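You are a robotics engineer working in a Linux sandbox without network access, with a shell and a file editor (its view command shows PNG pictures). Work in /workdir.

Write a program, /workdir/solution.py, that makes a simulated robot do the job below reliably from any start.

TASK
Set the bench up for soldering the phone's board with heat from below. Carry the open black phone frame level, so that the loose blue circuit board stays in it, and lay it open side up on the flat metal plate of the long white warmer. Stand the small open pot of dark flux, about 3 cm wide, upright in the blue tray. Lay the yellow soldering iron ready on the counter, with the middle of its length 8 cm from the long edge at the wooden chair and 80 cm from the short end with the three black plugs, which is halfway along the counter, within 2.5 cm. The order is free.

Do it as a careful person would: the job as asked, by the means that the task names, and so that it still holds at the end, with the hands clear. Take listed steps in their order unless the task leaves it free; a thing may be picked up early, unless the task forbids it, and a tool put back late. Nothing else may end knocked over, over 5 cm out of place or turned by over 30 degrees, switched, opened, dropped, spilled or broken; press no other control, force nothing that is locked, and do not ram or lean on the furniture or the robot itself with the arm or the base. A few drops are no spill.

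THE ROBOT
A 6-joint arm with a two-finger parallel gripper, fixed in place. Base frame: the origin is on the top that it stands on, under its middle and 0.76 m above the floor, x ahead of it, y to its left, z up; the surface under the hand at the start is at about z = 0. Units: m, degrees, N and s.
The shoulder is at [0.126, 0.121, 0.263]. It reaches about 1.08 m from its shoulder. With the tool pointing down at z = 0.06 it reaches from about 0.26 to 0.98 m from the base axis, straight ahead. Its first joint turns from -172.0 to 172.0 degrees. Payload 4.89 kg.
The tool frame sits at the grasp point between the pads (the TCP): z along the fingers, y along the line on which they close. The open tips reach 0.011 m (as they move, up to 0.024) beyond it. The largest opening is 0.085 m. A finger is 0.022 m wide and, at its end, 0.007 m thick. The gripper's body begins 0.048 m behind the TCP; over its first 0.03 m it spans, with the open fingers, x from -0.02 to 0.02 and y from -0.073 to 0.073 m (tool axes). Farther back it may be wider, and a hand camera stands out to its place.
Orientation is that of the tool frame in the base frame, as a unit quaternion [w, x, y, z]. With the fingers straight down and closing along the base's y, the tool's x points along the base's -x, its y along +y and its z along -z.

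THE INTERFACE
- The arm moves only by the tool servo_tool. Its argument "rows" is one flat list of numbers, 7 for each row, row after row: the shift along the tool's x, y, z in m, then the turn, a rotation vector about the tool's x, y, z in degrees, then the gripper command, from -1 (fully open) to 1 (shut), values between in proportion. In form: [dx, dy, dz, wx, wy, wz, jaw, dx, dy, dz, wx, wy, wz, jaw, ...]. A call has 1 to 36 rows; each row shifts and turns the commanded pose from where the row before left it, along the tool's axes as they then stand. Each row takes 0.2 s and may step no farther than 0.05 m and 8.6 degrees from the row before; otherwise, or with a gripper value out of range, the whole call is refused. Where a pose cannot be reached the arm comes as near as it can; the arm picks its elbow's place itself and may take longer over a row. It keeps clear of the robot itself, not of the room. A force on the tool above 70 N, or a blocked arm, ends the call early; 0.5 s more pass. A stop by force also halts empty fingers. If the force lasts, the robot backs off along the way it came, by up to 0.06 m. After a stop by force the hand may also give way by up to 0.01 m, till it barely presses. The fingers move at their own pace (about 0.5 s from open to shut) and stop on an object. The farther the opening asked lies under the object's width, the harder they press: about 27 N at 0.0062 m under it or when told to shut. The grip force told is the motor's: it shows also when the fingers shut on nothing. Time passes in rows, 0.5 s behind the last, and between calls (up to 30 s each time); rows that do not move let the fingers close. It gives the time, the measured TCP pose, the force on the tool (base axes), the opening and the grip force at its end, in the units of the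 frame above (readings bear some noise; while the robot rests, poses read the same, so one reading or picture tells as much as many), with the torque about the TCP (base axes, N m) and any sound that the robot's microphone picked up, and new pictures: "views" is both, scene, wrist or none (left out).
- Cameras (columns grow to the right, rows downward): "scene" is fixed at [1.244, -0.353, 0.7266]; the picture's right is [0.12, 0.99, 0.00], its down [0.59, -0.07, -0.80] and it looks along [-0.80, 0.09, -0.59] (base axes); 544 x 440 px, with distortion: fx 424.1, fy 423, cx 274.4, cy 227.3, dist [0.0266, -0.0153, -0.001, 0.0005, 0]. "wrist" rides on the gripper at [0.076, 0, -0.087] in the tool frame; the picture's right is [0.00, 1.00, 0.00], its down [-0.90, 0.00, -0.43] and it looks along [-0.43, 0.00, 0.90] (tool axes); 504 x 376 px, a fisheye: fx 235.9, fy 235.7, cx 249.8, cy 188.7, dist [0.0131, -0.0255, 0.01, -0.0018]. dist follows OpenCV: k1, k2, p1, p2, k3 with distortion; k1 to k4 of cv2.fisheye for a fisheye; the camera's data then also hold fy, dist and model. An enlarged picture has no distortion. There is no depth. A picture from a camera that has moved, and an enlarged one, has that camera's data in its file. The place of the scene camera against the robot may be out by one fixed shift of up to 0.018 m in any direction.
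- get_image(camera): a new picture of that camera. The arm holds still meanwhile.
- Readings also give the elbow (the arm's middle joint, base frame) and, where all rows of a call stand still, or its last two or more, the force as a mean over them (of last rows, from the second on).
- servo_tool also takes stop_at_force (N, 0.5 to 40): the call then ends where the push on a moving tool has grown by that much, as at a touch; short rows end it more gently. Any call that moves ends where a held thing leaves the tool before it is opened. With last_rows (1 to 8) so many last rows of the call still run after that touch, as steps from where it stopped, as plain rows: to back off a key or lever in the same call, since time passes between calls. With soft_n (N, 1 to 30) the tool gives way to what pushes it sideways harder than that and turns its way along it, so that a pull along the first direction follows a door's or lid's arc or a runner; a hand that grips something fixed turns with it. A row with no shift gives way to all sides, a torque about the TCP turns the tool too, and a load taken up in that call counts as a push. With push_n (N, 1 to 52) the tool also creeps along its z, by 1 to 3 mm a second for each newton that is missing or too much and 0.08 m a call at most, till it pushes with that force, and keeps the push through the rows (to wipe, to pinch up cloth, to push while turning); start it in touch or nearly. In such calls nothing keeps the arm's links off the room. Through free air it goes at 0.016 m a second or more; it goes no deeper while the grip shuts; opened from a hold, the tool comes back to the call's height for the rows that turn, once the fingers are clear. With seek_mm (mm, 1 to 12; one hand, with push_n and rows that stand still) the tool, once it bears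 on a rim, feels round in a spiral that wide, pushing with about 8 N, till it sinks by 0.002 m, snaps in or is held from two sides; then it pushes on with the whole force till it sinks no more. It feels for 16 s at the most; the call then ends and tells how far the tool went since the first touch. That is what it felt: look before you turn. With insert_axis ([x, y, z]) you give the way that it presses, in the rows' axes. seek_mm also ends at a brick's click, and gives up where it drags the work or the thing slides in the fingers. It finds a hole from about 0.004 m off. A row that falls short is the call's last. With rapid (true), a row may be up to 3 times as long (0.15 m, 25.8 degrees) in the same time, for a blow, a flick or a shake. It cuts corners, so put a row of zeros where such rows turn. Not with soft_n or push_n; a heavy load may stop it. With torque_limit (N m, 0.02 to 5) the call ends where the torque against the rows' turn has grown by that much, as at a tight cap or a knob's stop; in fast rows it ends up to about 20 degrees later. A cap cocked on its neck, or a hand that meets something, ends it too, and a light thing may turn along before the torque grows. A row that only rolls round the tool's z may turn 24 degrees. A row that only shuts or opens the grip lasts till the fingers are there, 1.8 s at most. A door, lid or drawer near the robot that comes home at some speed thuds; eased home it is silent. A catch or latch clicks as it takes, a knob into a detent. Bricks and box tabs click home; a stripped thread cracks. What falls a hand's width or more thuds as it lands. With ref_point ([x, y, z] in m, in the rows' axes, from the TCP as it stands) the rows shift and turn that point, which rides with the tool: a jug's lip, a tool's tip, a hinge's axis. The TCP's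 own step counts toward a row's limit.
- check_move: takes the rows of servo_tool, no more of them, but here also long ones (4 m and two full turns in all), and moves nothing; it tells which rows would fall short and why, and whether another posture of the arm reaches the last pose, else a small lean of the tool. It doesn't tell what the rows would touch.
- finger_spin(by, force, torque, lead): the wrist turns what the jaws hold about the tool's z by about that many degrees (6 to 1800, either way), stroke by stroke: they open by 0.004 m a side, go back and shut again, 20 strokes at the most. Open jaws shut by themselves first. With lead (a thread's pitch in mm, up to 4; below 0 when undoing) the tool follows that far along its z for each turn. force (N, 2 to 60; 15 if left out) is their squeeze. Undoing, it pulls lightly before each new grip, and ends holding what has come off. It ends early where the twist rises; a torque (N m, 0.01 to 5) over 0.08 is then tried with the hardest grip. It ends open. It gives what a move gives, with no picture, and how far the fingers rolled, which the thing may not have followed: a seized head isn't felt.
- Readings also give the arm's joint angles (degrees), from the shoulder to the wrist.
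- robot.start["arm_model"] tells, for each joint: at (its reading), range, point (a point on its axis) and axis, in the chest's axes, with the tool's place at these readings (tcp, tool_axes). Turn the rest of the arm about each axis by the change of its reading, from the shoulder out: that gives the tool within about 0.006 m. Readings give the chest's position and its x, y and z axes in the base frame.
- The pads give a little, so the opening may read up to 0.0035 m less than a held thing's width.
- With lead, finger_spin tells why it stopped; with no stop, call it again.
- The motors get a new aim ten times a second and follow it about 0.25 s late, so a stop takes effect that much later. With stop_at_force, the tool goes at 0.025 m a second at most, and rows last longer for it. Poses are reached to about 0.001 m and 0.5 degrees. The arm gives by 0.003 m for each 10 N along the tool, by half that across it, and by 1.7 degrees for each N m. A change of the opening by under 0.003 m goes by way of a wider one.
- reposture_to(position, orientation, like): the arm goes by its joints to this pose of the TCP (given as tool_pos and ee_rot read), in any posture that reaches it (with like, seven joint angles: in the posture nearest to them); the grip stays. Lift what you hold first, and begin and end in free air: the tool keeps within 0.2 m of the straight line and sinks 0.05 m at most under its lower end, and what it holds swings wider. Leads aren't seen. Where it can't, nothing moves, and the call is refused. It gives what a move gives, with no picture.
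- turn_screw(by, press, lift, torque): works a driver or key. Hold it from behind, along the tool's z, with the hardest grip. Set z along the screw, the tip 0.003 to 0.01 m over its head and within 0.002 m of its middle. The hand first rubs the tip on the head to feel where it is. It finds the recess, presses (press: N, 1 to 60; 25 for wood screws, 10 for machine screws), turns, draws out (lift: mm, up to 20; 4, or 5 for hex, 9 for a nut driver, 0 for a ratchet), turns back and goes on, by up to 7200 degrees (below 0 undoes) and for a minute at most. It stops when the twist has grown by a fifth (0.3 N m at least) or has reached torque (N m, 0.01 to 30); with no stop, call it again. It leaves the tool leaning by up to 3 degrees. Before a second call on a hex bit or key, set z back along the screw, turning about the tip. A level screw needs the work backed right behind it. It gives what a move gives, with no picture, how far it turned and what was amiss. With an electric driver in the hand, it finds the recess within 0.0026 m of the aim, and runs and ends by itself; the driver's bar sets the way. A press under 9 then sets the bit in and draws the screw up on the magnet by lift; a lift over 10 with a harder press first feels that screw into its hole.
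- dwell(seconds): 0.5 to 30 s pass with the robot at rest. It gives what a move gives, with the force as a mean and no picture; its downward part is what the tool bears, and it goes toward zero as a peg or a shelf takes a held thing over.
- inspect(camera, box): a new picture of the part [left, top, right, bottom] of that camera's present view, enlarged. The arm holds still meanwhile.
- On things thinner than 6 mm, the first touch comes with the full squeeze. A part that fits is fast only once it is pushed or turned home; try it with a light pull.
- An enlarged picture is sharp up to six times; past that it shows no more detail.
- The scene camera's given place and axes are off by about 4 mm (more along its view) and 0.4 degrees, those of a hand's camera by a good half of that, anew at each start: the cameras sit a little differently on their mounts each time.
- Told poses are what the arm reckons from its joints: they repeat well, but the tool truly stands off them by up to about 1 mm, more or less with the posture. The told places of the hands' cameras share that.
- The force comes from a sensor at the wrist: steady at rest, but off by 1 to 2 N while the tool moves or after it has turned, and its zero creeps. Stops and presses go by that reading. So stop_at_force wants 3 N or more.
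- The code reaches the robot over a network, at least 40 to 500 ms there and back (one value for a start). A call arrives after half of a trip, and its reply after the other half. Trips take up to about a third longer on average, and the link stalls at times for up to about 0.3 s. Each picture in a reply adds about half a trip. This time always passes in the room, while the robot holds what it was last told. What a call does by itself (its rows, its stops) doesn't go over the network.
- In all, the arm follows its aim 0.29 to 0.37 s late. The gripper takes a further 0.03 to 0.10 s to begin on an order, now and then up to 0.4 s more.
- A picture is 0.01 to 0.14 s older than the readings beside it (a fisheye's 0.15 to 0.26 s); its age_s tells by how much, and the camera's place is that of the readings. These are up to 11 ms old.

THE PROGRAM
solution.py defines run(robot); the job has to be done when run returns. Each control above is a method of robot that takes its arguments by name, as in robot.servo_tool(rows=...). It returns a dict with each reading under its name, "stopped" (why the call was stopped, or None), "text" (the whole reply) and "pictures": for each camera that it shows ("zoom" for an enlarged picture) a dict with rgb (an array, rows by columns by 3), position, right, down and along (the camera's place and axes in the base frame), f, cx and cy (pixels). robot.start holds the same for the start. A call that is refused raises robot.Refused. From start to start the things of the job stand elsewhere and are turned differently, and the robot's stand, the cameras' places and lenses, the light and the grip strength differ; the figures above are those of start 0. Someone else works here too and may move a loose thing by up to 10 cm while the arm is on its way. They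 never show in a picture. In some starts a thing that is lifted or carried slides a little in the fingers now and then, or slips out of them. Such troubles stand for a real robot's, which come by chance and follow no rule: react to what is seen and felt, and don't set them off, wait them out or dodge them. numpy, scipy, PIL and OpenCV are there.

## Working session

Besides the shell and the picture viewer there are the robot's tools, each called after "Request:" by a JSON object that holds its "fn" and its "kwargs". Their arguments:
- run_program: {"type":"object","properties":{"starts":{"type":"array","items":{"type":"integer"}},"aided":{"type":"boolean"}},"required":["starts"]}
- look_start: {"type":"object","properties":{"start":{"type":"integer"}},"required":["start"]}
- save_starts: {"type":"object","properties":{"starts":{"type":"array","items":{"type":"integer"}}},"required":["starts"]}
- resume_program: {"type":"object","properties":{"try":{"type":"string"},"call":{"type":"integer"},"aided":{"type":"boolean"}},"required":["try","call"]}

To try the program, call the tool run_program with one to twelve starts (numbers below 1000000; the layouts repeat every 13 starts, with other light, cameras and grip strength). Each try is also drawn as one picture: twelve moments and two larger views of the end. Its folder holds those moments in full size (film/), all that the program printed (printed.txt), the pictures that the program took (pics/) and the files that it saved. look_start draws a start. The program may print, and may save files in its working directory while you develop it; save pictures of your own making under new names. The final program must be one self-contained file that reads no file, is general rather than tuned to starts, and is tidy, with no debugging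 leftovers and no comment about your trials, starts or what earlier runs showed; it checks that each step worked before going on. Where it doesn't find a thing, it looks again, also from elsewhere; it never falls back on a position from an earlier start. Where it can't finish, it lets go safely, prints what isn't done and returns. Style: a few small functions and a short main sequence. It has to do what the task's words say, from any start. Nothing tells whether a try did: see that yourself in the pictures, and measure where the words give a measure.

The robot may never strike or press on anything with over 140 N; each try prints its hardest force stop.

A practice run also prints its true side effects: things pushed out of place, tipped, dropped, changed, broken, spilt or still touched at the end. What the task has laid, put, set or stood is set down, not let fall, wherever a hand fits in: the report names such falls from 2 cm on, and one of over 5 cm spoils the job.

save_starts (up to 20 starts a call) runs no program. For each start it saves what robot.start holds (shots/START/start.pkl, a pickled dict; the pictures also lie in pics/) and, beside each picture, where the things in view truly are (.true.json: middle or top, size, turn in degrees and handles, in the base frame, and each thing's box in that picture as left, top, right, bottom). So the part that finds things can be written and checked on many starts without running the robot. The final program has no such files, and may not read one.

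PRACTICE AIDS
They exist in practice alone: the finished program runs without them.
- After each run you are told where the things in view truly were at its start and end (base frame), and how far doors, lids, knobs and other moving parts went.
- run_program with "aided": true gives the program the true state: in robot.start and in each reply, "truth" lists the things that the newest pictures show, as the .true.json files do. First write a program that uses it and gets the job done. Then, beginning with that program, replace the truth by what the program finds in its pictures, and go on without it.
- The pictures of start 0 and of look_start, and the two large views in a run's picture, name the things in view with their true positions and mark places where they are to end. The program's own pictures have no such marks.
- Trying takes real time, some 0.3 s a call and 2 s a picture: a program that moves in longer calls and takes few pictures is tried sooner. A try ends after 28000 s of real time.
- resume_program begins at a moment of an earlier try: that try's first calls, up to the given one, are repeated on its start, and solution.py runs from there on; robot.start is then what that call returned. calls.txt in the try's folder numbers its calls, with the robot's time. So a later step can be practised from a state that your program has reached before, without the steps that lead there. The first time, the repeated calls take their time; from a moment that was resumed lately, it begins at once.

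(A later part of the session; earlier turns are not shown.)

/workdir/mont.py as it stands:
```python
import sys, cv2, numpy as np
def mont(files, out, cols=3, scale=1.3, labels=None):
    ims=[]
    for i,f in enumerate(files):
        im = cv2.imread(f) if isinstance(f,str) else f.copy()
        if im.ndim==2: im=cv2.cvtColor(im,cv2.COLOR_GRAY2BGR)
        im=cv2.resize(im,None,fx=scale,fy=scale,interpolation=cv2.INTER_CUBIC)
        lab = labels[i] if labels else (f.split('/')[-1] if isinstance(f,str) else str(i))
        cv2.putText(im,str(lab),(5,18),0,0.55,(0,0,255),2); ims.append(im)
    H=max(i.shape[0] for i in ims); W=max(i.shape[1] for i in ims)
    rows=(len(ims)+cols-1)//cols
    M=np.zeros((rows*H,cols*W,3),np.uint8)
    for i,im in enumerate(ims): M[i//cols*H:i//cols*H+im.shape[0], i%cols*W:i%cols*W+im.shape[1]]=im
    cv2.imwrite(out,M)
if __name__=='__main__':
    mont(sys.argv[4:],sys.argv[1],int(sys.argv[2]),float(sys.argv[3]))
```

View /workdir/tmp/a.png

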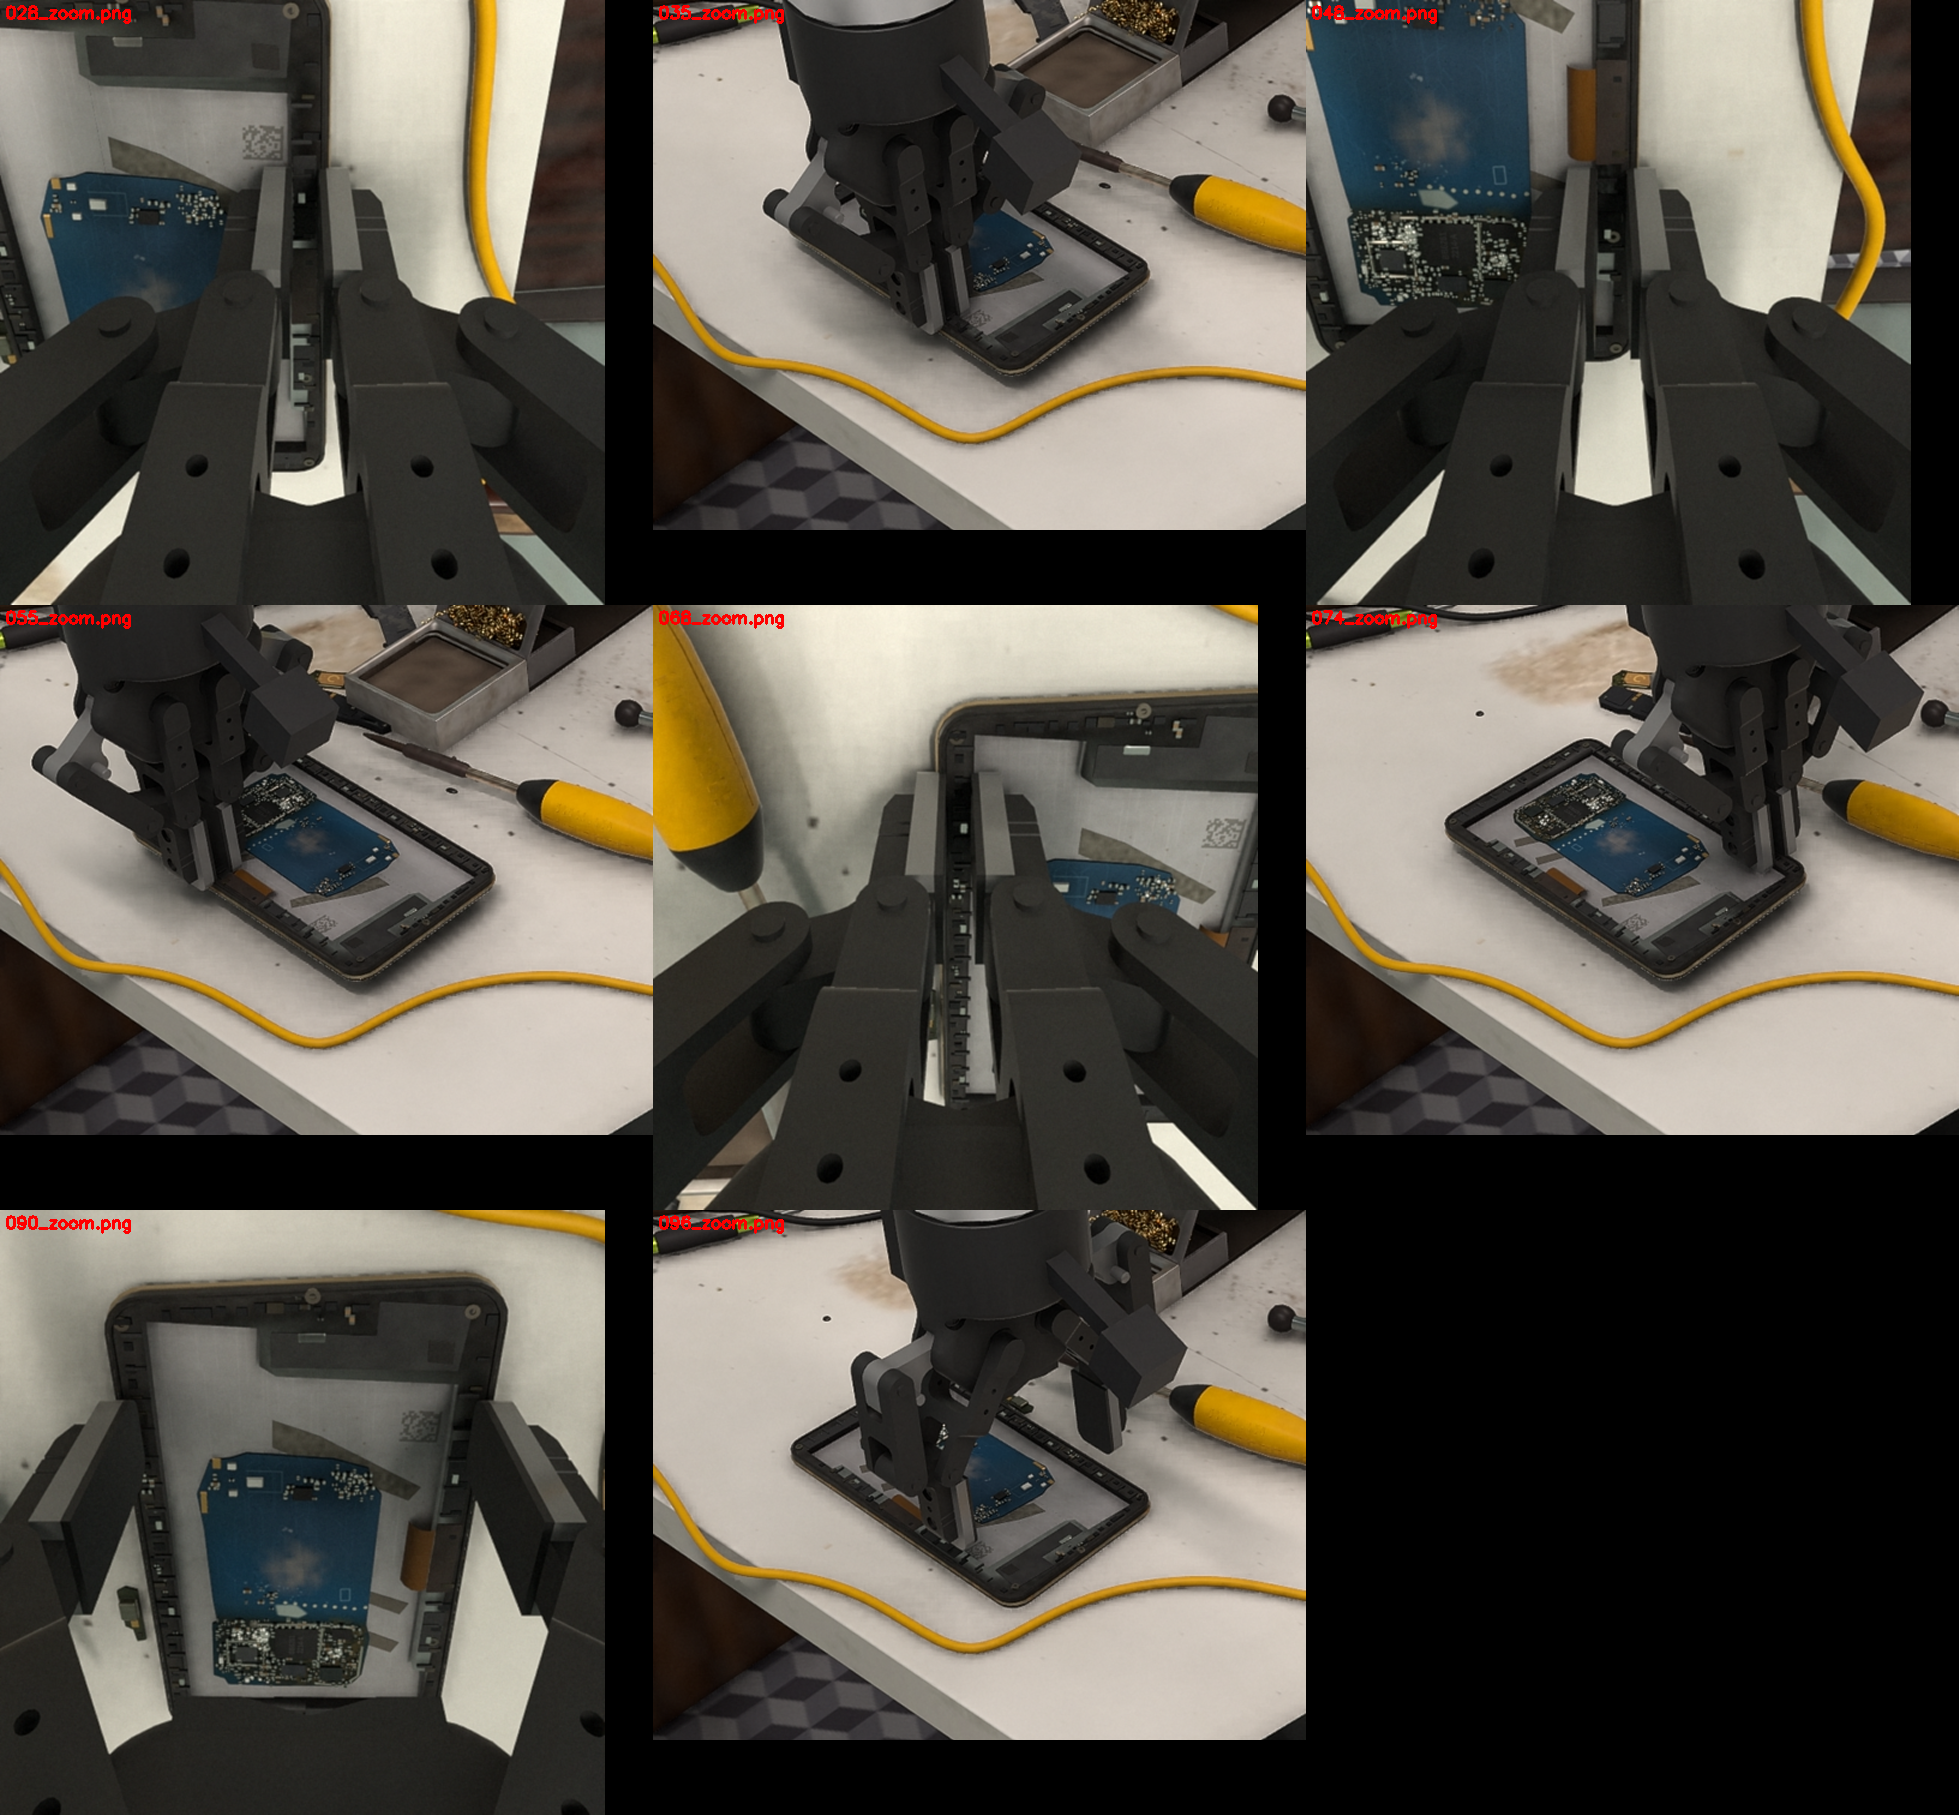

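```bash
cd /workdir; cat runs/007_start0/pics/028_zoom.json; echo; cat runs/007_start0/pics/02[0-3]_wrist.json; echo; cat runs/004_start0/pics/037_zoom.json; echo
cat > lib1.py <<'EOF'
import numpy as np, cv2, pickle
from scipy.spatial.transform import Rotation

UP = np.array([0.0, 0.0, 1.0])
def unit(deg): return np.array([np.cos(np.radians(deg)), np.sin(np.radians(deg))])
def heading(v): return np.degrees(np.arctan2(v[1], v[0]))
def wrap(a, p=360): return (a + p / 2) % p - p / 2
def pointing_down(yaw): return Rotation.from_euler('yz', [180, yaw], degrees=True)
def truth(r, name):
    for t in r.get('truth', []):
        if t['name'] == name: return t

def project(pic, pts):
    c = (pts - pic['position']) @ np.array([pic['right'], pic['down'], pic['along']]).T
    r = np.maximum(np.hypot(c[..., 0], c[..., 1]), 1e-9)
    if pic.get('model') == 'fisheye':
        t = np.arctan2(r, c[..., 2])
        k = t * (1 + sum(d * t ** (2 * i + 2) for i, d in enumerate(pic['dist']))) / r
    else:
        k = 1 / np.maximum(c[..., 2], 1e-6)
    return np.stack([pic['cx'] + pic['f'] * k * c[..., 0], pic['cy'] + pic.get('fy', pic['f']) * k * c[..., 1]], -1)

class Arm:
    def __init__(s, robot):
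        s.robot = robot; s.last = robot.start; s.opening = 0.085; s.yaw = 0.0; s.shots = []
        s.cam = robot.start['pictures']['wrist']
        s.sync()
    def sync(s):
        s.pos = np.array(s.last['tool_pos'], float)
        s.rot = Rotation.from_quat(np.roll(s.last['ee_rot'], -1))
        s.yaw += wrap(heading(-s.rot.apply([1, 0, 0])) - s.yaw)
    def send(s, rows, **kw):
        jaw = float(np.clip(1 - 2 * s.opening / 0.085, -1, 1))
        s.last = s.robot.servo_tool(rows=[float(v) for row in rows for v in (*row, jaw)], **kw)
        return s.last
    def go(s, xy=None, z=None, yaw=None, speed=0.22, spin=40, **kw):
        goal = np.array([*(s.pos[:2] if xy is None else xy[:2]), s.pos[2] if z is None else z])
        yaw = s.yaw if yaw is None else yaw
        n = int(max(1, np.ceil(np.linalg.norm(goal - s.pos) / (0.2 * speed)), np.ceil(abs(yaw - s.yaw) / (0.2 * spin))))
        rows, rot = [], s.rot
        for k in range(1, n + 1):
            nxt = pointing_down(s.yaw + (yaw - s.yaw) * k / n)
            rows.append([*rot.inv().apply((goal - s.pos) / n), *(rot.inv() * nxt).as_rotvec(degrees=True)])
            rot = nxt
        s.pos, s.rot, s.yaw = goal, rot, yaw
        for k in range(0, n, 36):
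            if s.send(rows[k:k + 36], **kw)['stopped']:
                print('   stop:', s.last['stopped'][:90], s.last['tool_pos']); s.sync(); return False
        e = np.array(s.last['tool_pos']) - goal
        if np.linalg.norm(e) > 0.002: print('   err', e.round(4), goal.round(3), s.last['text'][-200:])
        return True
    def grip(s, w):
        s.opening = w
        s.send([[0] * 6] * 3)
        return s.last['width']
    def look(s, tag, centre, radius):
        pic = s.robot.get_image(camera='wrist')
        cam = pic['pictures']['wrist']
        ring = np.array([[*(centre[:2] + radius * unit(a)), centre[2]] for a in range(0, 360, 15)])
        px = project(cam, ring)
        box = [*np.clip(px.min(0), 0, [503, 375]), *np.clip(px.max(0), 0, [503, 375])]
        z = s.robot.inspect(camera='wrist', box=[int(v) for v in box])
        s.shots.append(dict(tag=tag, wrist=cam, zoom=z['pictures']['zoom'], truth=z.get('truth'), truth_w=pic.get('truth'), centre=centre, radius=radius, last={k: v for k, v in s.last.items() if k not in ('pictures', 'truth')}))
        return pic
    def hover(s, xy, z, yaw, back=0.045):
        s.go(z=max(z, s.pos[2]))
        s.go(xy[:2] + back * unit(yaw), yaw=yaw)
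        s.go(z=z)
EOF
cat lib1.py > solution.py; cat >> solution.py <<'EOF'

def state(tag, a):
    r = a.last; out = []
    for n in ('small flux pot', 'blue parts tray', 'yellow soldering iron', 'phone frame', 'blue circuit board'):
        t = truth(r, n)
        if t: out.append(f"{n.split()[-1]} {t.get('centre', t.get('top'))} {t['yaw']:.0f}/{t.get('tilt', '')}")
    print(f"{tag} t{r['time']} w{r['width']} F{r['contact_force']} | " + '; '.join(out))

def pose(r, name):
    t = truth(r, name); return np.array(t.get('centre', t.get('top'))), t['yaw']

def run(robot):
    a = Arm(robot)
    try: job(a)
    finally: pickle.dump(a.shots, open('shots.pkl', 'wb'))

def job(a):
    state('start', a)
    a.go(z=0.5); a.go([0.5, -0.35], 0.55, -45)
    r = a.look('all', np.array([0.42, -0.27, 0]), 0.4)
    c, _ = pose(r, 'repair counter'); goal = c[:2] + np.array([0.113, 0.028])
    p, _ = pose(r, 'warming plate')
    a.hover(p[:2] + np.array([0.10, -0.06]), 0.30, -45); r = a.look('corner', p + np.array([0.22, -0.03, -0.066]), 0.2)
    t, _ = pose(r, 'blue parts tray')
    a.hover(t, 0.22, -45); r = a.look('tray', t, 0.15); state('tray', a)
    a.hover(p, 0.28, -45); r = a.look('plate', p - np.array([0.025, 0.025, 0]), 0.15)
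    # pot
    c, _ = pose(r, 'small flux pot'); yaw = -45
    a.hover(c, 0.2, yaw); r = a.look('pot', c, 0.14); state('pot far', a)
    c, _ = pose(r, 'small flux pot')
    a.opening = 0.06
    a.hover(c, 0.09, yaw, 0); r = a.look('pot near', c, 0.06); state('pot near', a)
    c, _ = pose(r, 'small flux pot')
    a.go(c); a.go(z=0.037, speed=0.06); a.grip(0); state('grip', a)
    a.go(z=0.075, speed=0.05); state('lift', a)
    a.look('pot held', a.pos, 0.05)
    t, _ = pose(a.last, 'blue parts tray')
    a.go(t, speed=0.15); state('carried', a)
    r = a.look('tray held', t, 0.12); t, _ = pose(r, 'blue parts tray')
    a.go(t); a.go(z=0.03, speed=0.02, stop_at_force=3); a.grip(0.06); a.go(z=0.2); state('put', a)
    a.opening = 0.085
    a.hover(t, 0.2, yaw); a.look('pot done', t, 0.12)
    # park
    def move_iron(to, turn):
        c, h = pose(a.last, 'yellow soldering iron')
        a.opening = 0.085
        a.hover(c, 0.28, -45); r = a.look('iron', c, 0.2); state('iron far', a)
        c, h = pose(r, 'yellow soldering iron')
        g = c[:2] - 0.02 * unit(h)
        a.opening = 0.045
        a.hover(g, 0.07, h, 0); r = a.look('iron near', c, 0.1); state('iron near', a)
        c, h = pose(r, 'yellow soldering iron'); g = c[:2] - 0.02 * unit(h)
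        a.go(g, yaw=h); a.go(z=0.026, speed=0.05); a.grip(0); state('grip', a)
        a.go(z=0.056, speed=0.05); state('lift', a)
        a.look('iron held', c, 0.1)
        to = to(c)
        a.go(to - 0.02 * unit(turn), yaw=turn, speed=0.06, spin=20); state('moved', a)
        a.go(z=0.02, speed=0.02, stop_at_force=3); a.grip(0.045); a.go(z=0.2); state('put', a)
        a.opening = 0.085
        a.hover(to, 0.28, -45); a.look('iron done', np.r_[to, 0.01], 0.25)
    move_iron(lambda c: c[:2] + 0.02 * unit(135), -120)
    # frame
    c, h = pose(a.last, 'phone frame')
    a.hover(c, 0.17, -45); r = a.look('frame', c, 0.12); state('frame far', a)
    c, h = pose(r, 'phone frame')
    off = lambda h: -0.027 * unit(h) - 0.038 * unit(h + 90)
    a.opening = 0.018
    a.hover(c[:2] + off(h), 0.07, h - 180, 0); r = a.look('frame near', c, 0.09); state('frame near', a)
    c, h = pose(r, 'phone frame')
    a.go(c[:2] + off(h), yaw=h - 180); a.go(z=0.035, speed=0.05); a.go(z=0.02, speed=0.005, stop_at_force=4)
    a.grip(0.012); a.grip(0); state('grip', a)
    a.go(z=0.035, speed=0.01); a.go(z=0.06, speed=0.04); state('lift', a)
    a.look('frame held', np.r_[c[:2], 0.035], 0.09)
    p, ph = pose(a.last, 'warming plate')
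    a.go(p[:2] + off(ph) - 0.32 * unit(ph), yaw=ph - 180, speed=0.1); state('half', a)
    a.go(z=0.105, speed=0.06)
    a.go(p[:2] + off(ph), speed=0.1); state('over', a)
    a.go(z=0.085, speed=0.01, stop_at_force=3); state('down', a); a.grip(0.014); a.go(z=0.12, speed=0.04); state('put', a)
    a.go(z=0.28); a.opening = 0.085
    a.hover(p, 0.28, -45); a.look('frame done', p, 0.15)
    move_iron(lambda c: goal, -120)
    a.robot.dwell(seconds=5); state('end', a)
    a.robot.get_image(camera='scene')
EOF
```

```text
{"position": [0.4668, -0.447, 0.1129], "right": [0.6852, -0.7283, -0.0013], "down": [-0.6567, -0.6185, 0.4317], "along": [-0.3152, -0.2949, -0.902], "f": 460.3, "cx": 251.2, "cy": 89.0, "age_s": 0.208}
{"position": [0.4239, -0.4371, 0.1861], "right": [0.6781, -0.735, 0.001], "down": [-0.6634, -0.6115, 0.4313], "along": [-0.3163, -0.2932, -0.9022], "f": 235.9, "cx": 249.8, "cy": 188.7, "fy": 235.7, "dist": [0.0131, -0.0255, 0.01, -0.0018], "model": "fisheye", "age_s": 0.185}
{"position": [0.4502, -0.4638, 0.1465], "right": [0.6806, -0.7325, -0.0027], "down": [-0.6611, -0.6159, 0.4285], "along": [-0.3156, -0.2899, -0.9035], "f": 186.0, "cx": 251.3, "cy": 191.5, "age_s": 0.198}
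```

Request:
{"fn": "run_program", "kwargs": {"starts": [0], "aided": true}}

```text
start 0: the program ran to its end; ended at 201 s after 131 calls; force stops 0; side effects: flux pot tipped; teal phone on the floor; port board was pushed out of place; flux pot/cap was pushed out of place; glass guard was pushed out of place; cell charger was pushed out of place; picture: runs/008_start0/film.png
truly, at the start (base frame, m): phone frame middle [0.368, -0.488, 0.003], turned 43.0 degrees; warming plate top [0.683, 0.064, 0.066], turned 45.0 degrees; small flux pot middle [0.192, -0.75, 0.024], turned -86.0 degrees; blue parts tray top [0.745, -0.135, 0.003], turned 145.0 degrees; yellow soldering iron middle [0.365, -0.366, 0.011], turned -104.0 degrees; repair counter top [0.304, -0.488, 0.0], turned 45.0 degrees; warmer key middle [0.612, -0.043, 0.056], slid to -0.0 (shut 0.0, open 0.002); white wipes box middle [0.516, -0.089, 0.009], turned 23.0 degrees; steel pry rod middle [0.564, -0.132, 0.003], turned 27.0 degrees; white wall charger middle [0.5, -0.179, 0.011], turned 30.0 degrees; striped tape roll middle [0.455, -0.132, 0.009], turned 45.0 degrees; bath start key middle [0.427, 0.058, 0.072], slid to -0.0 (shut 0.0, open 0.002); battery charger middle [0.439, -0.036, 0.012], turned 45.0 degrees; bath lid middle [0.488, 0.149, 0.103], turned to -0.0 degrees (shut 0.0, open 100.0); screen warmer middle [0.66, 0.04, 0.033], turned 45.0 degrees; black back cover middle [0.493, -0.251, 0.003], turned 7.0 degrees
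truly, at the end (base frame, m): phone frame middle [0.275, -0.301, 0.003], turned 60.0 degrees; warming plate top [0.773, 0.078, 0.066], turned 45.0 degrees; small flux pot middle [0.771, -0.131, 0.019], turned -25.0 degrees; blue parts tray top [0.776, -0.11, 0.003], turned 136.0 degrees; yellow soldering iron middle [0.416, -0.46, 0.011], turned -120.0 degrees; repair counter top [0.304, -0.488, 0.0], turned 45.0 degrees; black speaker module middle [0.245, -0.483, 0.002], turned 58.0 degrees; tiny port board middle [0.252, -0.411, 0.001], turned 133.0 degrees; green charging board middle [0.216, -0.49, 0.001], turned 81.0 degrees; burnt flux crumb middle [0.212, -0.465, 0.001], turned 65.0 degrees; burnt brown sponge middle [0.211, -0.419, 0.01]; yellow cord middle [0.202, -0.568, 0.016]; blue circuit board middle [0.266, -0.319, 0.004], turned 62.0 degrees; brass wool middle [0.182, -0.388, 0.025], turned 44.0 degrees; white flux pot cap middle [0.212, -0.63, 0.005], turned 94.0 degrees; burnt flux crumb middle [0.202, -0.36, 0.001], turned -31.0 degrees
truly, parts that move: warmer key slides from 0 (shut) to 2 (open) mm: -0 at the start, -0 to -0 on the way, -0 at the end; bath start key slides from 0 (shut) to 2 (open) mm: -0 at the start, -0 to -0 on the way, -0 at the end; bath lid turns from 0 (shut) to 100 (open) degrees: -0 at the start, -0 to -0 on the way, -0 at the end; tweezer leg turns from 0 (shut) to 3 (open) degrees: -0 at the start, -0 to -0 on the way, -0 at the end
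1, 0.019] -25/89; tray [0.776, -0.11, 0.003] 136/; iron [0.525, -0.141, 0.013] -84/1; frame [0.275, -0.301, 0.003] 60/0
   err [ 0.0009 -0.0011 -0.0016] [0.781 0.032 0.105] 
elbow: [0.3489, -0.0351, 0.5729]
joints allow a turn about the tool's z of: [40.0, -300.0]
chest position: [-0.0, 0.0001, 0.263]
chest axes: [[1.0, 0.0001, 0.0], [-0.0001, 1.0, 0.0], [0.0, 0.0, 1.0]]
over t144.4 w0.0 F[-0.7, -0.8, -0.7] | pot [0.771, -0.131, 0.019] -25/89; tray [0.776, -0.11, 0.003] 136/; iron [0.525, -0.141, 0.013] -84/1; frame [0.275, -0.301, 0.003] 60/0
   stop: stopped in row 9: the force on the tool changed by as much as was asked; the commanded pos [0.7816, 0.0303, 0.0898]
down t147.0 w0.0 F[0.7, -0.2, 0.7] | pot [0.771, -0.131, 0.019] -25/89; tray [0.776, -0.11, 0.003] 136/; iron [0.525, -0.141, 0.013] -84/1; frame [0.275, -0.301, 0.003] 60/0
put t150.4 w0.0139 F[0.2, 0.1, -0.5] | pot [0.771, -0.131, 0.019] -25/89; tray [0.776, -0.11, 0.003] 136/; iron [0.525, -0.141, 0.013] -84/1; frame [0.275, -0.301, 0.003] 60/0
iron far t162.9 w0.0852 F[0.2, 3.5, 2.4] | pot [0.771, -0.131, 0.019] -25/89; tray [0.776, -0.11, 0.003] 136/; iron [0.525, -0.141, 0.013] -84/1; frame [0.275, -0.301, 0.003] 60/0
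iron near t168.6 w0.0451 F[0.2, 1.3, 1.5] | pot [0.771, -0.131, 0.019] -25/89; tray [0.776, -0.11, 0.003] 136/; iron [0.525, -0.141, 0.013] -84/1; frame [0.275, -0.301, 0.003] 60/0
grip t173.9 w0.0211 F[-0.2, 1.5, 1.5] | pot [0.771, -0.131, 0.019] -25/89; tray [0.776, -0.11, 0.003] 136/; iron [0.525, -0.141, 0.013] -84/2; frame [0.275, -0.301, 0.003] 60/0
lift t175.4 w0.0211 F[0.1, 1.6, 0.9] | pot [0.771, -0.131, 0.019] -25/89; tray [0.776, -0.11, 0.003] 136/; iron [0.524, -0.141, 0.042] -84/2; frame [0.275, -0.301, 0.003] 60/0
moved t182.5 w0.0211 F[0.8, 0.9, 0.0] | pot [0.771, -0.131, 0.019] -25/89; tray [0.776, -0.11, 0.003] 136/; iron [0.416, -0.46, 0.042] -120/2; frame [0.275, -0.301, 0.003] 60/0; board [0.266, -0.319, 0.004] 62/0
   stop: stopped in row 9: the force on the tool changed by as much as was asked; the commanded pos [0.4266, -0.4425, 0.0243]
put t188.4 w0.0449 F[-0.1, -0.2, 0.0] | pot [0.771, -0.131, 0.019] -25/89; tray [0.776, -0.11, 0.003] 136/; iron [0.416, -0.46, 0.011] -120/1; frame [0.275, -0.301, 0.003] 60/0; board [0.266, -0.319, 0.004] 62/0
end t193.6 w0.0848 F[-0.7, 2.9, 2.3] | pot [0.771, -0.131, 0.019] -25/89; tray [0.776, -0.11, 0.003] 136/; iron [0.416, -0.46, 0.011] -120/1; frame [0.275, -0.301, 0.003] 60/0; board [0.266, -0.319, 0.004] 62/0
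```

```bash
cd /workdir; grep -v -E "^(chest|elbow|joints)" runs/008_start0/printed.txt | cut -c1-260 | head -50
```

```text
start t0.0 w0.0852 F[0.0, 0.0, 0.0] | pot [0.192, -0.75, 0.024] -86/0; tray [0.745, -0.135, 0.003] 145/; iron [0.365, -0.366, 0.011] -104/2; frame [0.368, -0.488, 0.003] 43/0
   err [-0.0198 -0.0196 -0.001 ] [ 0.815 -0.028  0.55 ] der); short by 0.026 m and 0.0 degrees)
   err [-0.0185 -0.0189 -0.0009] [ 0.815 -0.028  0.3  ] 0, 30.8]
   err [-0.0185 -0.019  -0.001 ] [ 0.815 -0.028  0.3  ] 0, 30.8]
   err [-0.0187 -0.019  -0.0013] [ 0.777 -0.167  0.3  ] ]
   err [-0.0181 -0.0194 -0.0015] [ 0.777 -0.167  0.22 ]  19.3]
tray t17.2 w0.0852 F[0.7, -1.8, -1.3] | pot [0.192, -0.75, 0.024] -86/0; tray [0.745, -0.135, 0.003] 145/; iron [0.365, -0.366, 0.011] -104/2; frame [0.368, -0.488, 0.003] 43/0
   err [-0.0185 -0.0188 -0.0008] [ 0.777 -0.167  0.28 ] 0, 19.3]
   err [-0.0179 -0.0183 -0.0016] [0.715 0.032 0.28 ] 1]
   err [-0.0177 -0.0191 -0.0016] [0.715 0.032 0.28 ] , 33.9]
   err [-0.0177 -0.0191 -0.0016] [0.715 0.032 0.28 ] , 33.9]
   err [-0.0181 -0.0185 -0.0029] [ 0.224 -0.782  0.28 ] 
   err [-0.0169 -0.0185 -0.0032] [ 0.224 -0.782  0.2  ]  -44.2]
pot far t30.1 w0.0852 F[0.8, -2.0, -1.2] | pot [0.192, -0.75, 0.024] -86/0; tray [0.745, -0.135, 0.003] 145/; iron [0.365, -0.366, 0.011] -104/2; frame [0.368, -0.488, 0.003] 43/0
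   err [-0.0169 -0.0185 -0.0029] [ 0.224 -0.782  0.2  ]  -44.2]
   err [-0.0168 -0.0185 -0.0028] [ 0.192 -0.75   0.2  ]  -46.6]
   err [-0.0165 -0.0183 -0.003 ] [ 0.192 -0.75   0.09 ] -46.5]
pot near t34.7 w0.06 F[0.9, -2.1, -1.0] | pot [0.192, -0.75, 0.024] -86/0; tray [0.745, -0.135, 0.003] 145/; iron [0.365, -0.366, 0.011] -104/2; frame [0.368, -0.488, 0.003] 43/0
   err [-0.0165 -0.0181 -0.0029] [ 0.192 -0.75   0.09 ] , -46.5]
   err [-0.0159 -0.0189 -0.0022] [ 0.192 -0.75   0.037] 
grip t45.1 w0.0559 F[0.8, -2.9, 3.3] | pot [0.17, -0.772, 0.024] -86/2; tray [0.745, -0.135, 0.003] 145/; iron [0.365, -0.366, 0.011] -104/2; frame [0.368, -0.488, 0.003] 43/0
   stop: stopped in row 4: the held thing left the tool; the commanded pose is now the measured one [0.1751, -0.7704, 0.062]
lift t46.6 w0.0196 F[0.2, -2.4, 12.8] | pot [0.181, -0.762, 0.024] -81/2; tray [0.745, -0.135, 0.003] 145/; iron [0.365, -0.366, 0.011] -104/2; frame [0.368, -0.488, 0.003] 43/0
   err [0.0005 0.0037 0.0045] [ 0.745 -0.135  0.062] 08]
heard: thud
carried t53.9 w0.0 F[2.0, 0.3, 10.5] | pot [0.729, -0.152, 0.033] -25/99; tray [0.771, -0.103, 0.003] 140/; iron [0.556, -0.127, 0.018] 164/7; frame [0.359, -0.466, 0.003] 43/0
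   err [-0.0012  0.003  -0.0006] [ 0.771 -0.103  0.062] 5, 25.9]
   stop: stopped in row 3: the force on the tool changed by as much as was asked; the commanded pos [0.7702, -0.0999, 0.0578]
put t60.4 w0.0604 F[0.5, -0.1, 0.1] | pot [0.767, -0.126, 0.019] -21/89; tray [0.77, -0.104, 0.003] 140/; iron [0.556, -0.127, 0.018] 164/7; frame [0.359, -0.466, 0.003] 43/0
iron far t68.6 w0.0852 F[0.9, 0.0, 0.5] | pot [0.767, -0.126, 0.019] -21/89; tray [0.77, -0.104, 0.003] 140/; iron [0.556, -0.127, 0.018] 164/7; frame [0.359, -0.466, 0.003] 43/0
iron near t78.3 w0.0451 F[-1.6, 8.1, 5.5] | pot [0.767, -0.126, 0.019] -21/89; tray [0.77, -0.104, 0.003] 140/; iron [0.556, -0.127, 0.018] 164/7; frame [0.359, -0.466, 0.003] 43/0
grip t83.5 w0.0211 F[-2.0, 6.6, 10.4] | pot [0.767, -0.126, 0.019] -21/89; tray [0.77, -0.104, 0.003] 140/; iron [0.561, -0.124, 0.018] 153/6; frame [0.359, -0.466, 0.003] 43/0
lift t84.9 w0.0211 F[-1.2, 7.5, 5.1] | pot [0.767, -0.126, 0.019] -21/89; tray [0.77, -0.104, 0.003] 140/; iron [0.56, -0.124, 0.047] 153/6; frame [0.359, -0.466, 0.003] 43/0
   err [ 0.0074  0.0012 -0.0012] [ 0.552 -0.096  0.056] 8, 109.1]
moved t101.4 w0.0404 F[-17.4, -15.7, -0.2] | pot [0.77, -0.131, 0.019] -24/89; tray [0.776, -0.109, 0.003] 136/; iron [0.557, -0.106, 0.05] -95/19; frame [0.279, -0.306, 0.003] 61/0
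   stop: stopped in row 2: the force on the tool changed by as much as was asked; the commanded pos [0.5572, -0.0964, 0.0547]
   err [-0.0001  0.0024  0.0006] [ 0.557 -0.096  0.2  ]  107.9]
put t106.4 w0.0449 F[-0.4, -0.5, -0.2] | pot [0.771, -0.131, 0.019] -25/89; tray [0.776, -0.11, 0.003] 136/; iron [0.525, -0.141, 0.013] -84/1; frame [0.279, -0.306, 0.003] 61/0
   err [-0.001   0.0026 -0.0005] [ 0.557 -0.096  0.28 ] .6, 107.9]
   err [-0.002   0.0023 -0.0005] [ 0.574 -0.145  0.28 ]  16.5]
   err [-0.0019  0.0024 -0.0004] [ 0.574 -0.145  0.28 ]  16.6]
   err [-0.0019  0.0023 -0.0004] [ 0.574 -0.145  0.28 ]  16.6]
   err [-0.0085  0.0102 -0.0035] [ 0.311 -0.338  0.28 ] ]
   err [-0.0069  0.0106 -0.0043] [ 0.311 -0.338  0.17 ] 2, -26.0]
frame far t117.4 w0.0848 F[-0.1, 2.7, 2.9] | pot [0.771, -0.131, 0.019] -25/89; tray [0.776, -0.11, 0.003] 136/; iron [0.525, -0.141, 0.013] -84/1; frame [0.279, -0.306, 0.003] 61/0; board [0.271, -0.324, 0.004] 63/0
   err [-0.0068  0.0105 -0.004 ] [ 0.311 -0.338  0.17 ] , -26.4]
   err [-0.0064  0.0105 -0.0043] [ 0.299 -0.348  0.17 ] 2, 45.7]
   err [-0.0052  0.0104 -0.0036] [ 0.299 -0.348  0.07 ] , 45.7]
frame near t123.7 w0.0175 F[-0.3, 0.2, 1.0] | pot [0.771, -0.131, 0.019] -25/89; tray [0.776, -0.11, 0.003] 136/; iron [0.525, -0.141, 0.013] -84/1; frame [0.279, -0.306, 0.003] 61/0; board [0.271, -0.324, 0.004] 63/0
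   err [-0.0054  0.0106 -0.0036] [ 0.299 -0.348  0.07 ] , 45.7]
```

View /workdir/runs/008_start0/film.png

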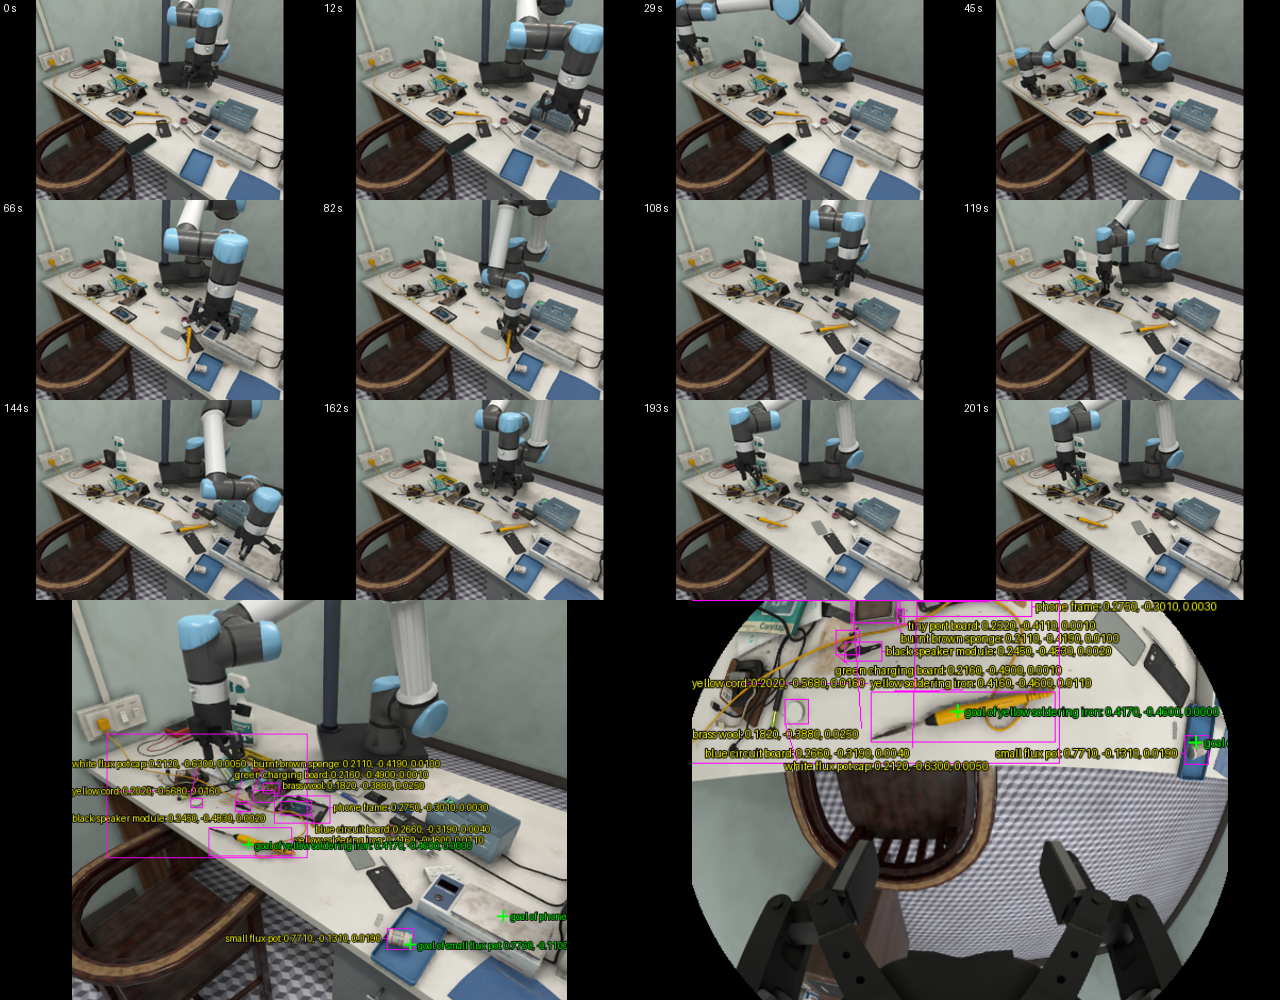

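```bash
cd /workdir; python3 - <<'EOF'
s = open('lib1.py').read()
old = s[s.index("    def go(s, xy"):s.index("    def grip(s")]
new = '''    def go(s, xy=None, z=None, yaw=None, speed=0.22, spin=40, **kw):
        goal = np.array([*(s.pos[:2] if xy is None else xy[:2]), s.pos[2] if z is None else z])
        yaw = s.yaw if yaw is None else yaw
        s.sync()
        n = int(max(1, np.ceil(np.linalg.norm(goal - s.pos) / (0.2 * speed)), np.ceil(abs(yaw - s.yaw) / (0.2 * spin))))
        rows, rot = [], s.rot
        for k in range(1, n + 1):
            nxt = pointing_down(s.yaw + (yaw - s.yaw) * k / n)
            rows.append([*rot.inv().apply((goal - s.pos) / n), *(rot.inv() * nxt).as_rotvec(degrees=True)])
            rot = nxt
        s.pos, s.rot, s.yaw = goal, rot, yaw
        for k in range(0, n, 36):
            if s.send(rows[k:k + 36], **kw)['stopped']:
                print('   stop:', s.last['stopped'][:90], s.last['tool_pos']); s.sync()
                if 'stop_at_force' not in kw: raise RuntimeError('stopped')
                return False
        e = np.array(s.last['tool_pos']) - goal
        if np.linalg.norm(e) > 0.003: print('   err', e.round(4), goal.round(3))
        if np.linalg.norm(e) > 0.012: raise RuntimeError(s.last['text'])
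        return True
'''
s = s.replace(old, new)
old = s[s.index("    def hover(s"):]
s = s.replace(old, '''    def hover(s, xy, z, yaw, back=0.045):
        safe = max(z, 0.16)
        if s.pos[2] < safe - 0.005: s.go(z=safe)
        s.go(xy[:2] + back * unit(yaw), safe, yaw)
        if z < safe: s.go(z=z)
''')
t = open('solution.py').read()
body = t[t.index("\ndef state(tag"):]
open('lib1.py', 'w').write(s); open('aided1.py', 'w').write(body)
open('solution.py', 'w').write(s + body)
EOF
```

```text
(no output)
```

Request:
{"fn": "run_program", "kwargs": {"starts": [0], "aided": true}}

```text
start 0: the program ran to its end; ended at 156 s after 108 calls; force stops 0; side effects: none; picture: runs/009_start0/film.png
truly, at the start (base frame, m): phone frame middle [0.368, -0.488, 0.003], turned 43.0 degrees; warming plate top [0.683, 0.064, 0.066], turned 45.0 degrees; small flux pot middle [0.192, -0.75, 0.024], turned -86.0 degrees; blue parts tray top [0.745, -0.135, 0.003], turned 145.0 degrees; yellow soldering iron middle [0.365, -0.366, 0.011], turned -104.0 degrees; repair counter top [0.304, -0.488, 0.0], turned 45.0 degrees; warmer key middle [0.612, -0.043, 0.056], slid to -0.0 (shut 0.0, open 0.002); white wipes box middle [0.516, -0.089, 0.009], turned 23.0 degrees; steel pry rod middle [0.564, -0.132, 0.003], turned 27.0 degrees; white wall charger middle [0.5, -0.179, 0.011], turned 30.0 degrees; striped tape roll middle [0.455, -0.132, 0.009], turned 45.0 degrees; bath start key middle [0.427, 0.058, 0.072], slid to -0.0 (shut 0.0, open 0.002); battery charger middle [0.439, -0.036, 0.012], turned 45.0 degrees; bath lid middle [0.488, 0.149, 0.103], turned to -0.0 degrees (shut 0.0, open 100.0); screen warmer middle [0.66, 0.04, 0.033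], turned 45.0 degrees; black back cover middle [0.493, -0.251, 0.003], turned 7.0 degrees
truly, at the end (base frame, m): phone frame middle [0.684, 0.063, 0.069], turned 45.0 degrees; warming plate top [0.683, 0.064, 0.066], turned 45.0 degrees; small flux pot middle [0.745, -0.135, 0.028], turned -82.0 degrees; blue parts tray top [0.745, -0.135, 0.003], turned 145.0 degrees; yellow soldering iron middle [0.414, -0.46, 0.011], turned -146.0 degrees; repair counter top [0.304, -0.488, 0.0], turned 45.0 degrees; tiny port board middle [0.313, -0.474, 0.001], turned 45.0 degrees; burnt flux crumb middle [0.311, -0.431, 0.001], turned 60.0 degrees; teal phone middle [0.593, -0.373, 0.004], turned 35.0 degrees; black speaker module middle [0.245, -0.483, 0.002], turned 58.0 degrees; burnt brown sponge middle [0.24, -0.439, 0.01]; brass wool middle [0.21, -0.409, 0.025], turned 47.0 degrees; green charging board middle [0.22, -0.484, 0.001], turned 77.0 degrees; metal shield plate middle [0.512, -0.264, 0.005], turned 7.0 degrees; silver precision screwdriver middle [0.29, -0.304, 0.005], turned 63.0 degrees; glass screen guard middle [0.497, -0.256, 0.001], turned -16.0 degrees
truly, parts that move: warmer key slides from 0 (shut) to 2 (open) mm: -0 at the start, -0 to -0 on the way, -0 at the end; bath start key slides from 0 (shut) to 2 (open) mm: -0 at the start, -0 to -0 on the way, -0 at the end; bath lid turns from 0 (shut) to 100 (open) degrees: -0 at the start, -0 to -0 on the way, -0 at the end; phone side key slides from 0 (shut) to 1 (open) mm: -0 at the start, -0 to -0 on the way, -0 at the end; tweezer leg turns from 0 (shut) to 3 (open) degrees: -0 at the start, -0 to -0 on the way, -0 at the end
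, -0.135, 0.028] -82/0; tray [0.745, -0.135, 0.003] 145/; iron [0.351, -0.354, 0.011] -117/2; frame [0.369, -0.488, 0.037] 43/0; board [0.354, -0.493, 0.037] 40/0
half t102.4 w0.0076 F[0.7, 0.0, -1.0] | pot [0.745, -0.135, 0.028] -82/0; tray [0.745, -0.135, 0.003] 145/; iron [0.351, -0.354, 0.011] -117/2; frame [0.457, -0.163, 0.036] 46/0; board [0.442, -0.168, 0.037] 42/0
over t108.3 w0.0079 F[0.5, -0.2, -1.1] | pot [0.745, -0.135, 0.028] -82/0; tray [0.745, -0.135, 0.003] 145/; iron [0.351, -0.354, 0.011] -117/2; frame [0.684, 0.062, 0.077] 46/5; board [0.669, 0.057, 0.077] 42/5
   stop: stopped in row 9: the force on the tool changed by as much as was asked; the commanded pos [0.6909, 0.017, 0.0934]
down t110.8 w0.0076 F[0.3, -0.3, 2.0] | pot [0.745, -0.135, 0.028] -82/0; tray [0.745, -0.135, 0.003] 145/; iron [0.351, -0.354, 0.011] -117/2; frame [0.684, 0.063, 0.069] 45/0; board [0.669, 0.058, 0.07] 42/0
put t114.2 w0.0139 F[0.1, 0.1, -0.6] | pot [0.745, -0.135, 0.028] -82/0; tray [0.745, -0.135, 0.003] 145/; iron [0.351, -0.354, 0.011] -117/2; frame [0.684, 0.063, 0.069] 45/0; board [0.669, 0.058, 0.07] 42/0
iron far t123.3 w0.0852 F[-0.2, 3.5, 2.8] | pot [0.745, -0.135, 0.028] -82/0; tray [0.745, -0.135, 0.003] 145/; iron [0.351, -0.354, 0.011] -117/2; frame [0.684, 0.063, 0.069] 45/0
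iron near t128.1 w0.0451 F[0.1, 0.9, 0.7] | pot [0.745, -0.135, 0.028] -82/0; tray [0.745, -0.135, 0.003] 145/; iron [0.351, -0.354, 0.011] -117/2; frame [0.684, 0.063, 0.069] 45/0
grip t133.2 w0.0216 F[0.1, 1.3, 0.3] | pot [0.745, -0.135, 0.028] -82/0; tray [0.745, -0.135, 0.003] 145/; iron [0.351, -0.353, 0.011] -118/2; frame [0.684, 0.063, 0.069] 45/0
lift t134.8 w0.0216 F[0.6, 0.4, -0.7] | pot [0.745, -0.135, 0.028] -82/0; tray [0.745, -0.135, 0.003] 145/; iron [0.352, -0.353, 0.042] -118/2; frame [0.684, 0.063, 0.069] 45/0
moved t138.5 w0.0216 F[0.3, 0.4, -0.6] | pot [0.745, -0.135, 0.028] -82/0; tray [0.745, -0.135, 0.003] 145/; iron [0.418, -0.459, 0.042] -120/2; frame [0.684, 0.063, 0.069] 45/0
   stop: stopped in row 10: the force on the tool changed by as much as was asked; the commanded po [0.4273, -0.4426, 0.0256]
put t144.7 w0.0456 F[0.0, -0.2, -0.2] | pot [0.745, -0.135, 0.028] -82/0; tray [0.745, -0.135, 0.003] 145/; iron [0.414, -0.46, 0.011] -146/1; frame [0.684, 0.063, 0.069] 45/0
end t148.8 w0.0852 F[0.0, 2.4, 2.0] | pot [0.745, -0.135, 0.028] -82/0; tray [0.745, -0.135, 0.003] 145/; iron [0.414, -0.46, 0.011] -146/1; frame [0.684, 0.063, 0.069] 45/0
```

```bash
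cd /workdir; cat > showshots.py <<'EOF'
import sys, pickle, cv2
from mont import mont
d = sys.argv[1]; tags = sys.argv[2].split(',') if len(sys.argv) > 2 else None
S = [s for s in pickle.load(open(d + '/shots.pkl', 'rb')) if not tags or s['tag'] in tags]
mont([s['zoom']['rgb'][..., ::-1].copy() for s in S], 'tmp/a.png', int(sys.argv[3]) if len(sys.argv) > 3 else 4, float(sys.argv[4]) if len(sys.argv) > 4 else 0.9, [s['tag'] for s in S])
EOF
python3 showshots.py runs/009_start0 "all,corner,tray,plate,pot,pot held,tray held,iron,iron done,frame,frame held,frame done" 4 0.9; grep -E "err|stop" runs/009_start0/printed.txt | cut -c1-150
```

```text
   err [-0.0006 -0.0008 -0.0039] [ 0.815 -0.028  0.3  ]
   stop: stopped in row 11: the force on the tool changed by as much as was asked; the commanded po [0.7448, -0.1349, 0.0409]
   stop: stopped in row 10: the force on the tool changed by as much as was asked; the commanded po [0.3617, -0.3346, 0.0264]
   stop: stopped in row 12: the force on the tool changed by as much as was asked; the commanded po [0.3738, -0.5342, 0.0266]
   stop: stopped in row 9: the force on the tool changed by as much as was asked; the commanded pos [0.6909, 0.017, 0.0934]
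   stop: stopped in row 10: the force on the tool changed by as much as was asked; the commanded po [0.4273, -0.4426, 0.0256]
```

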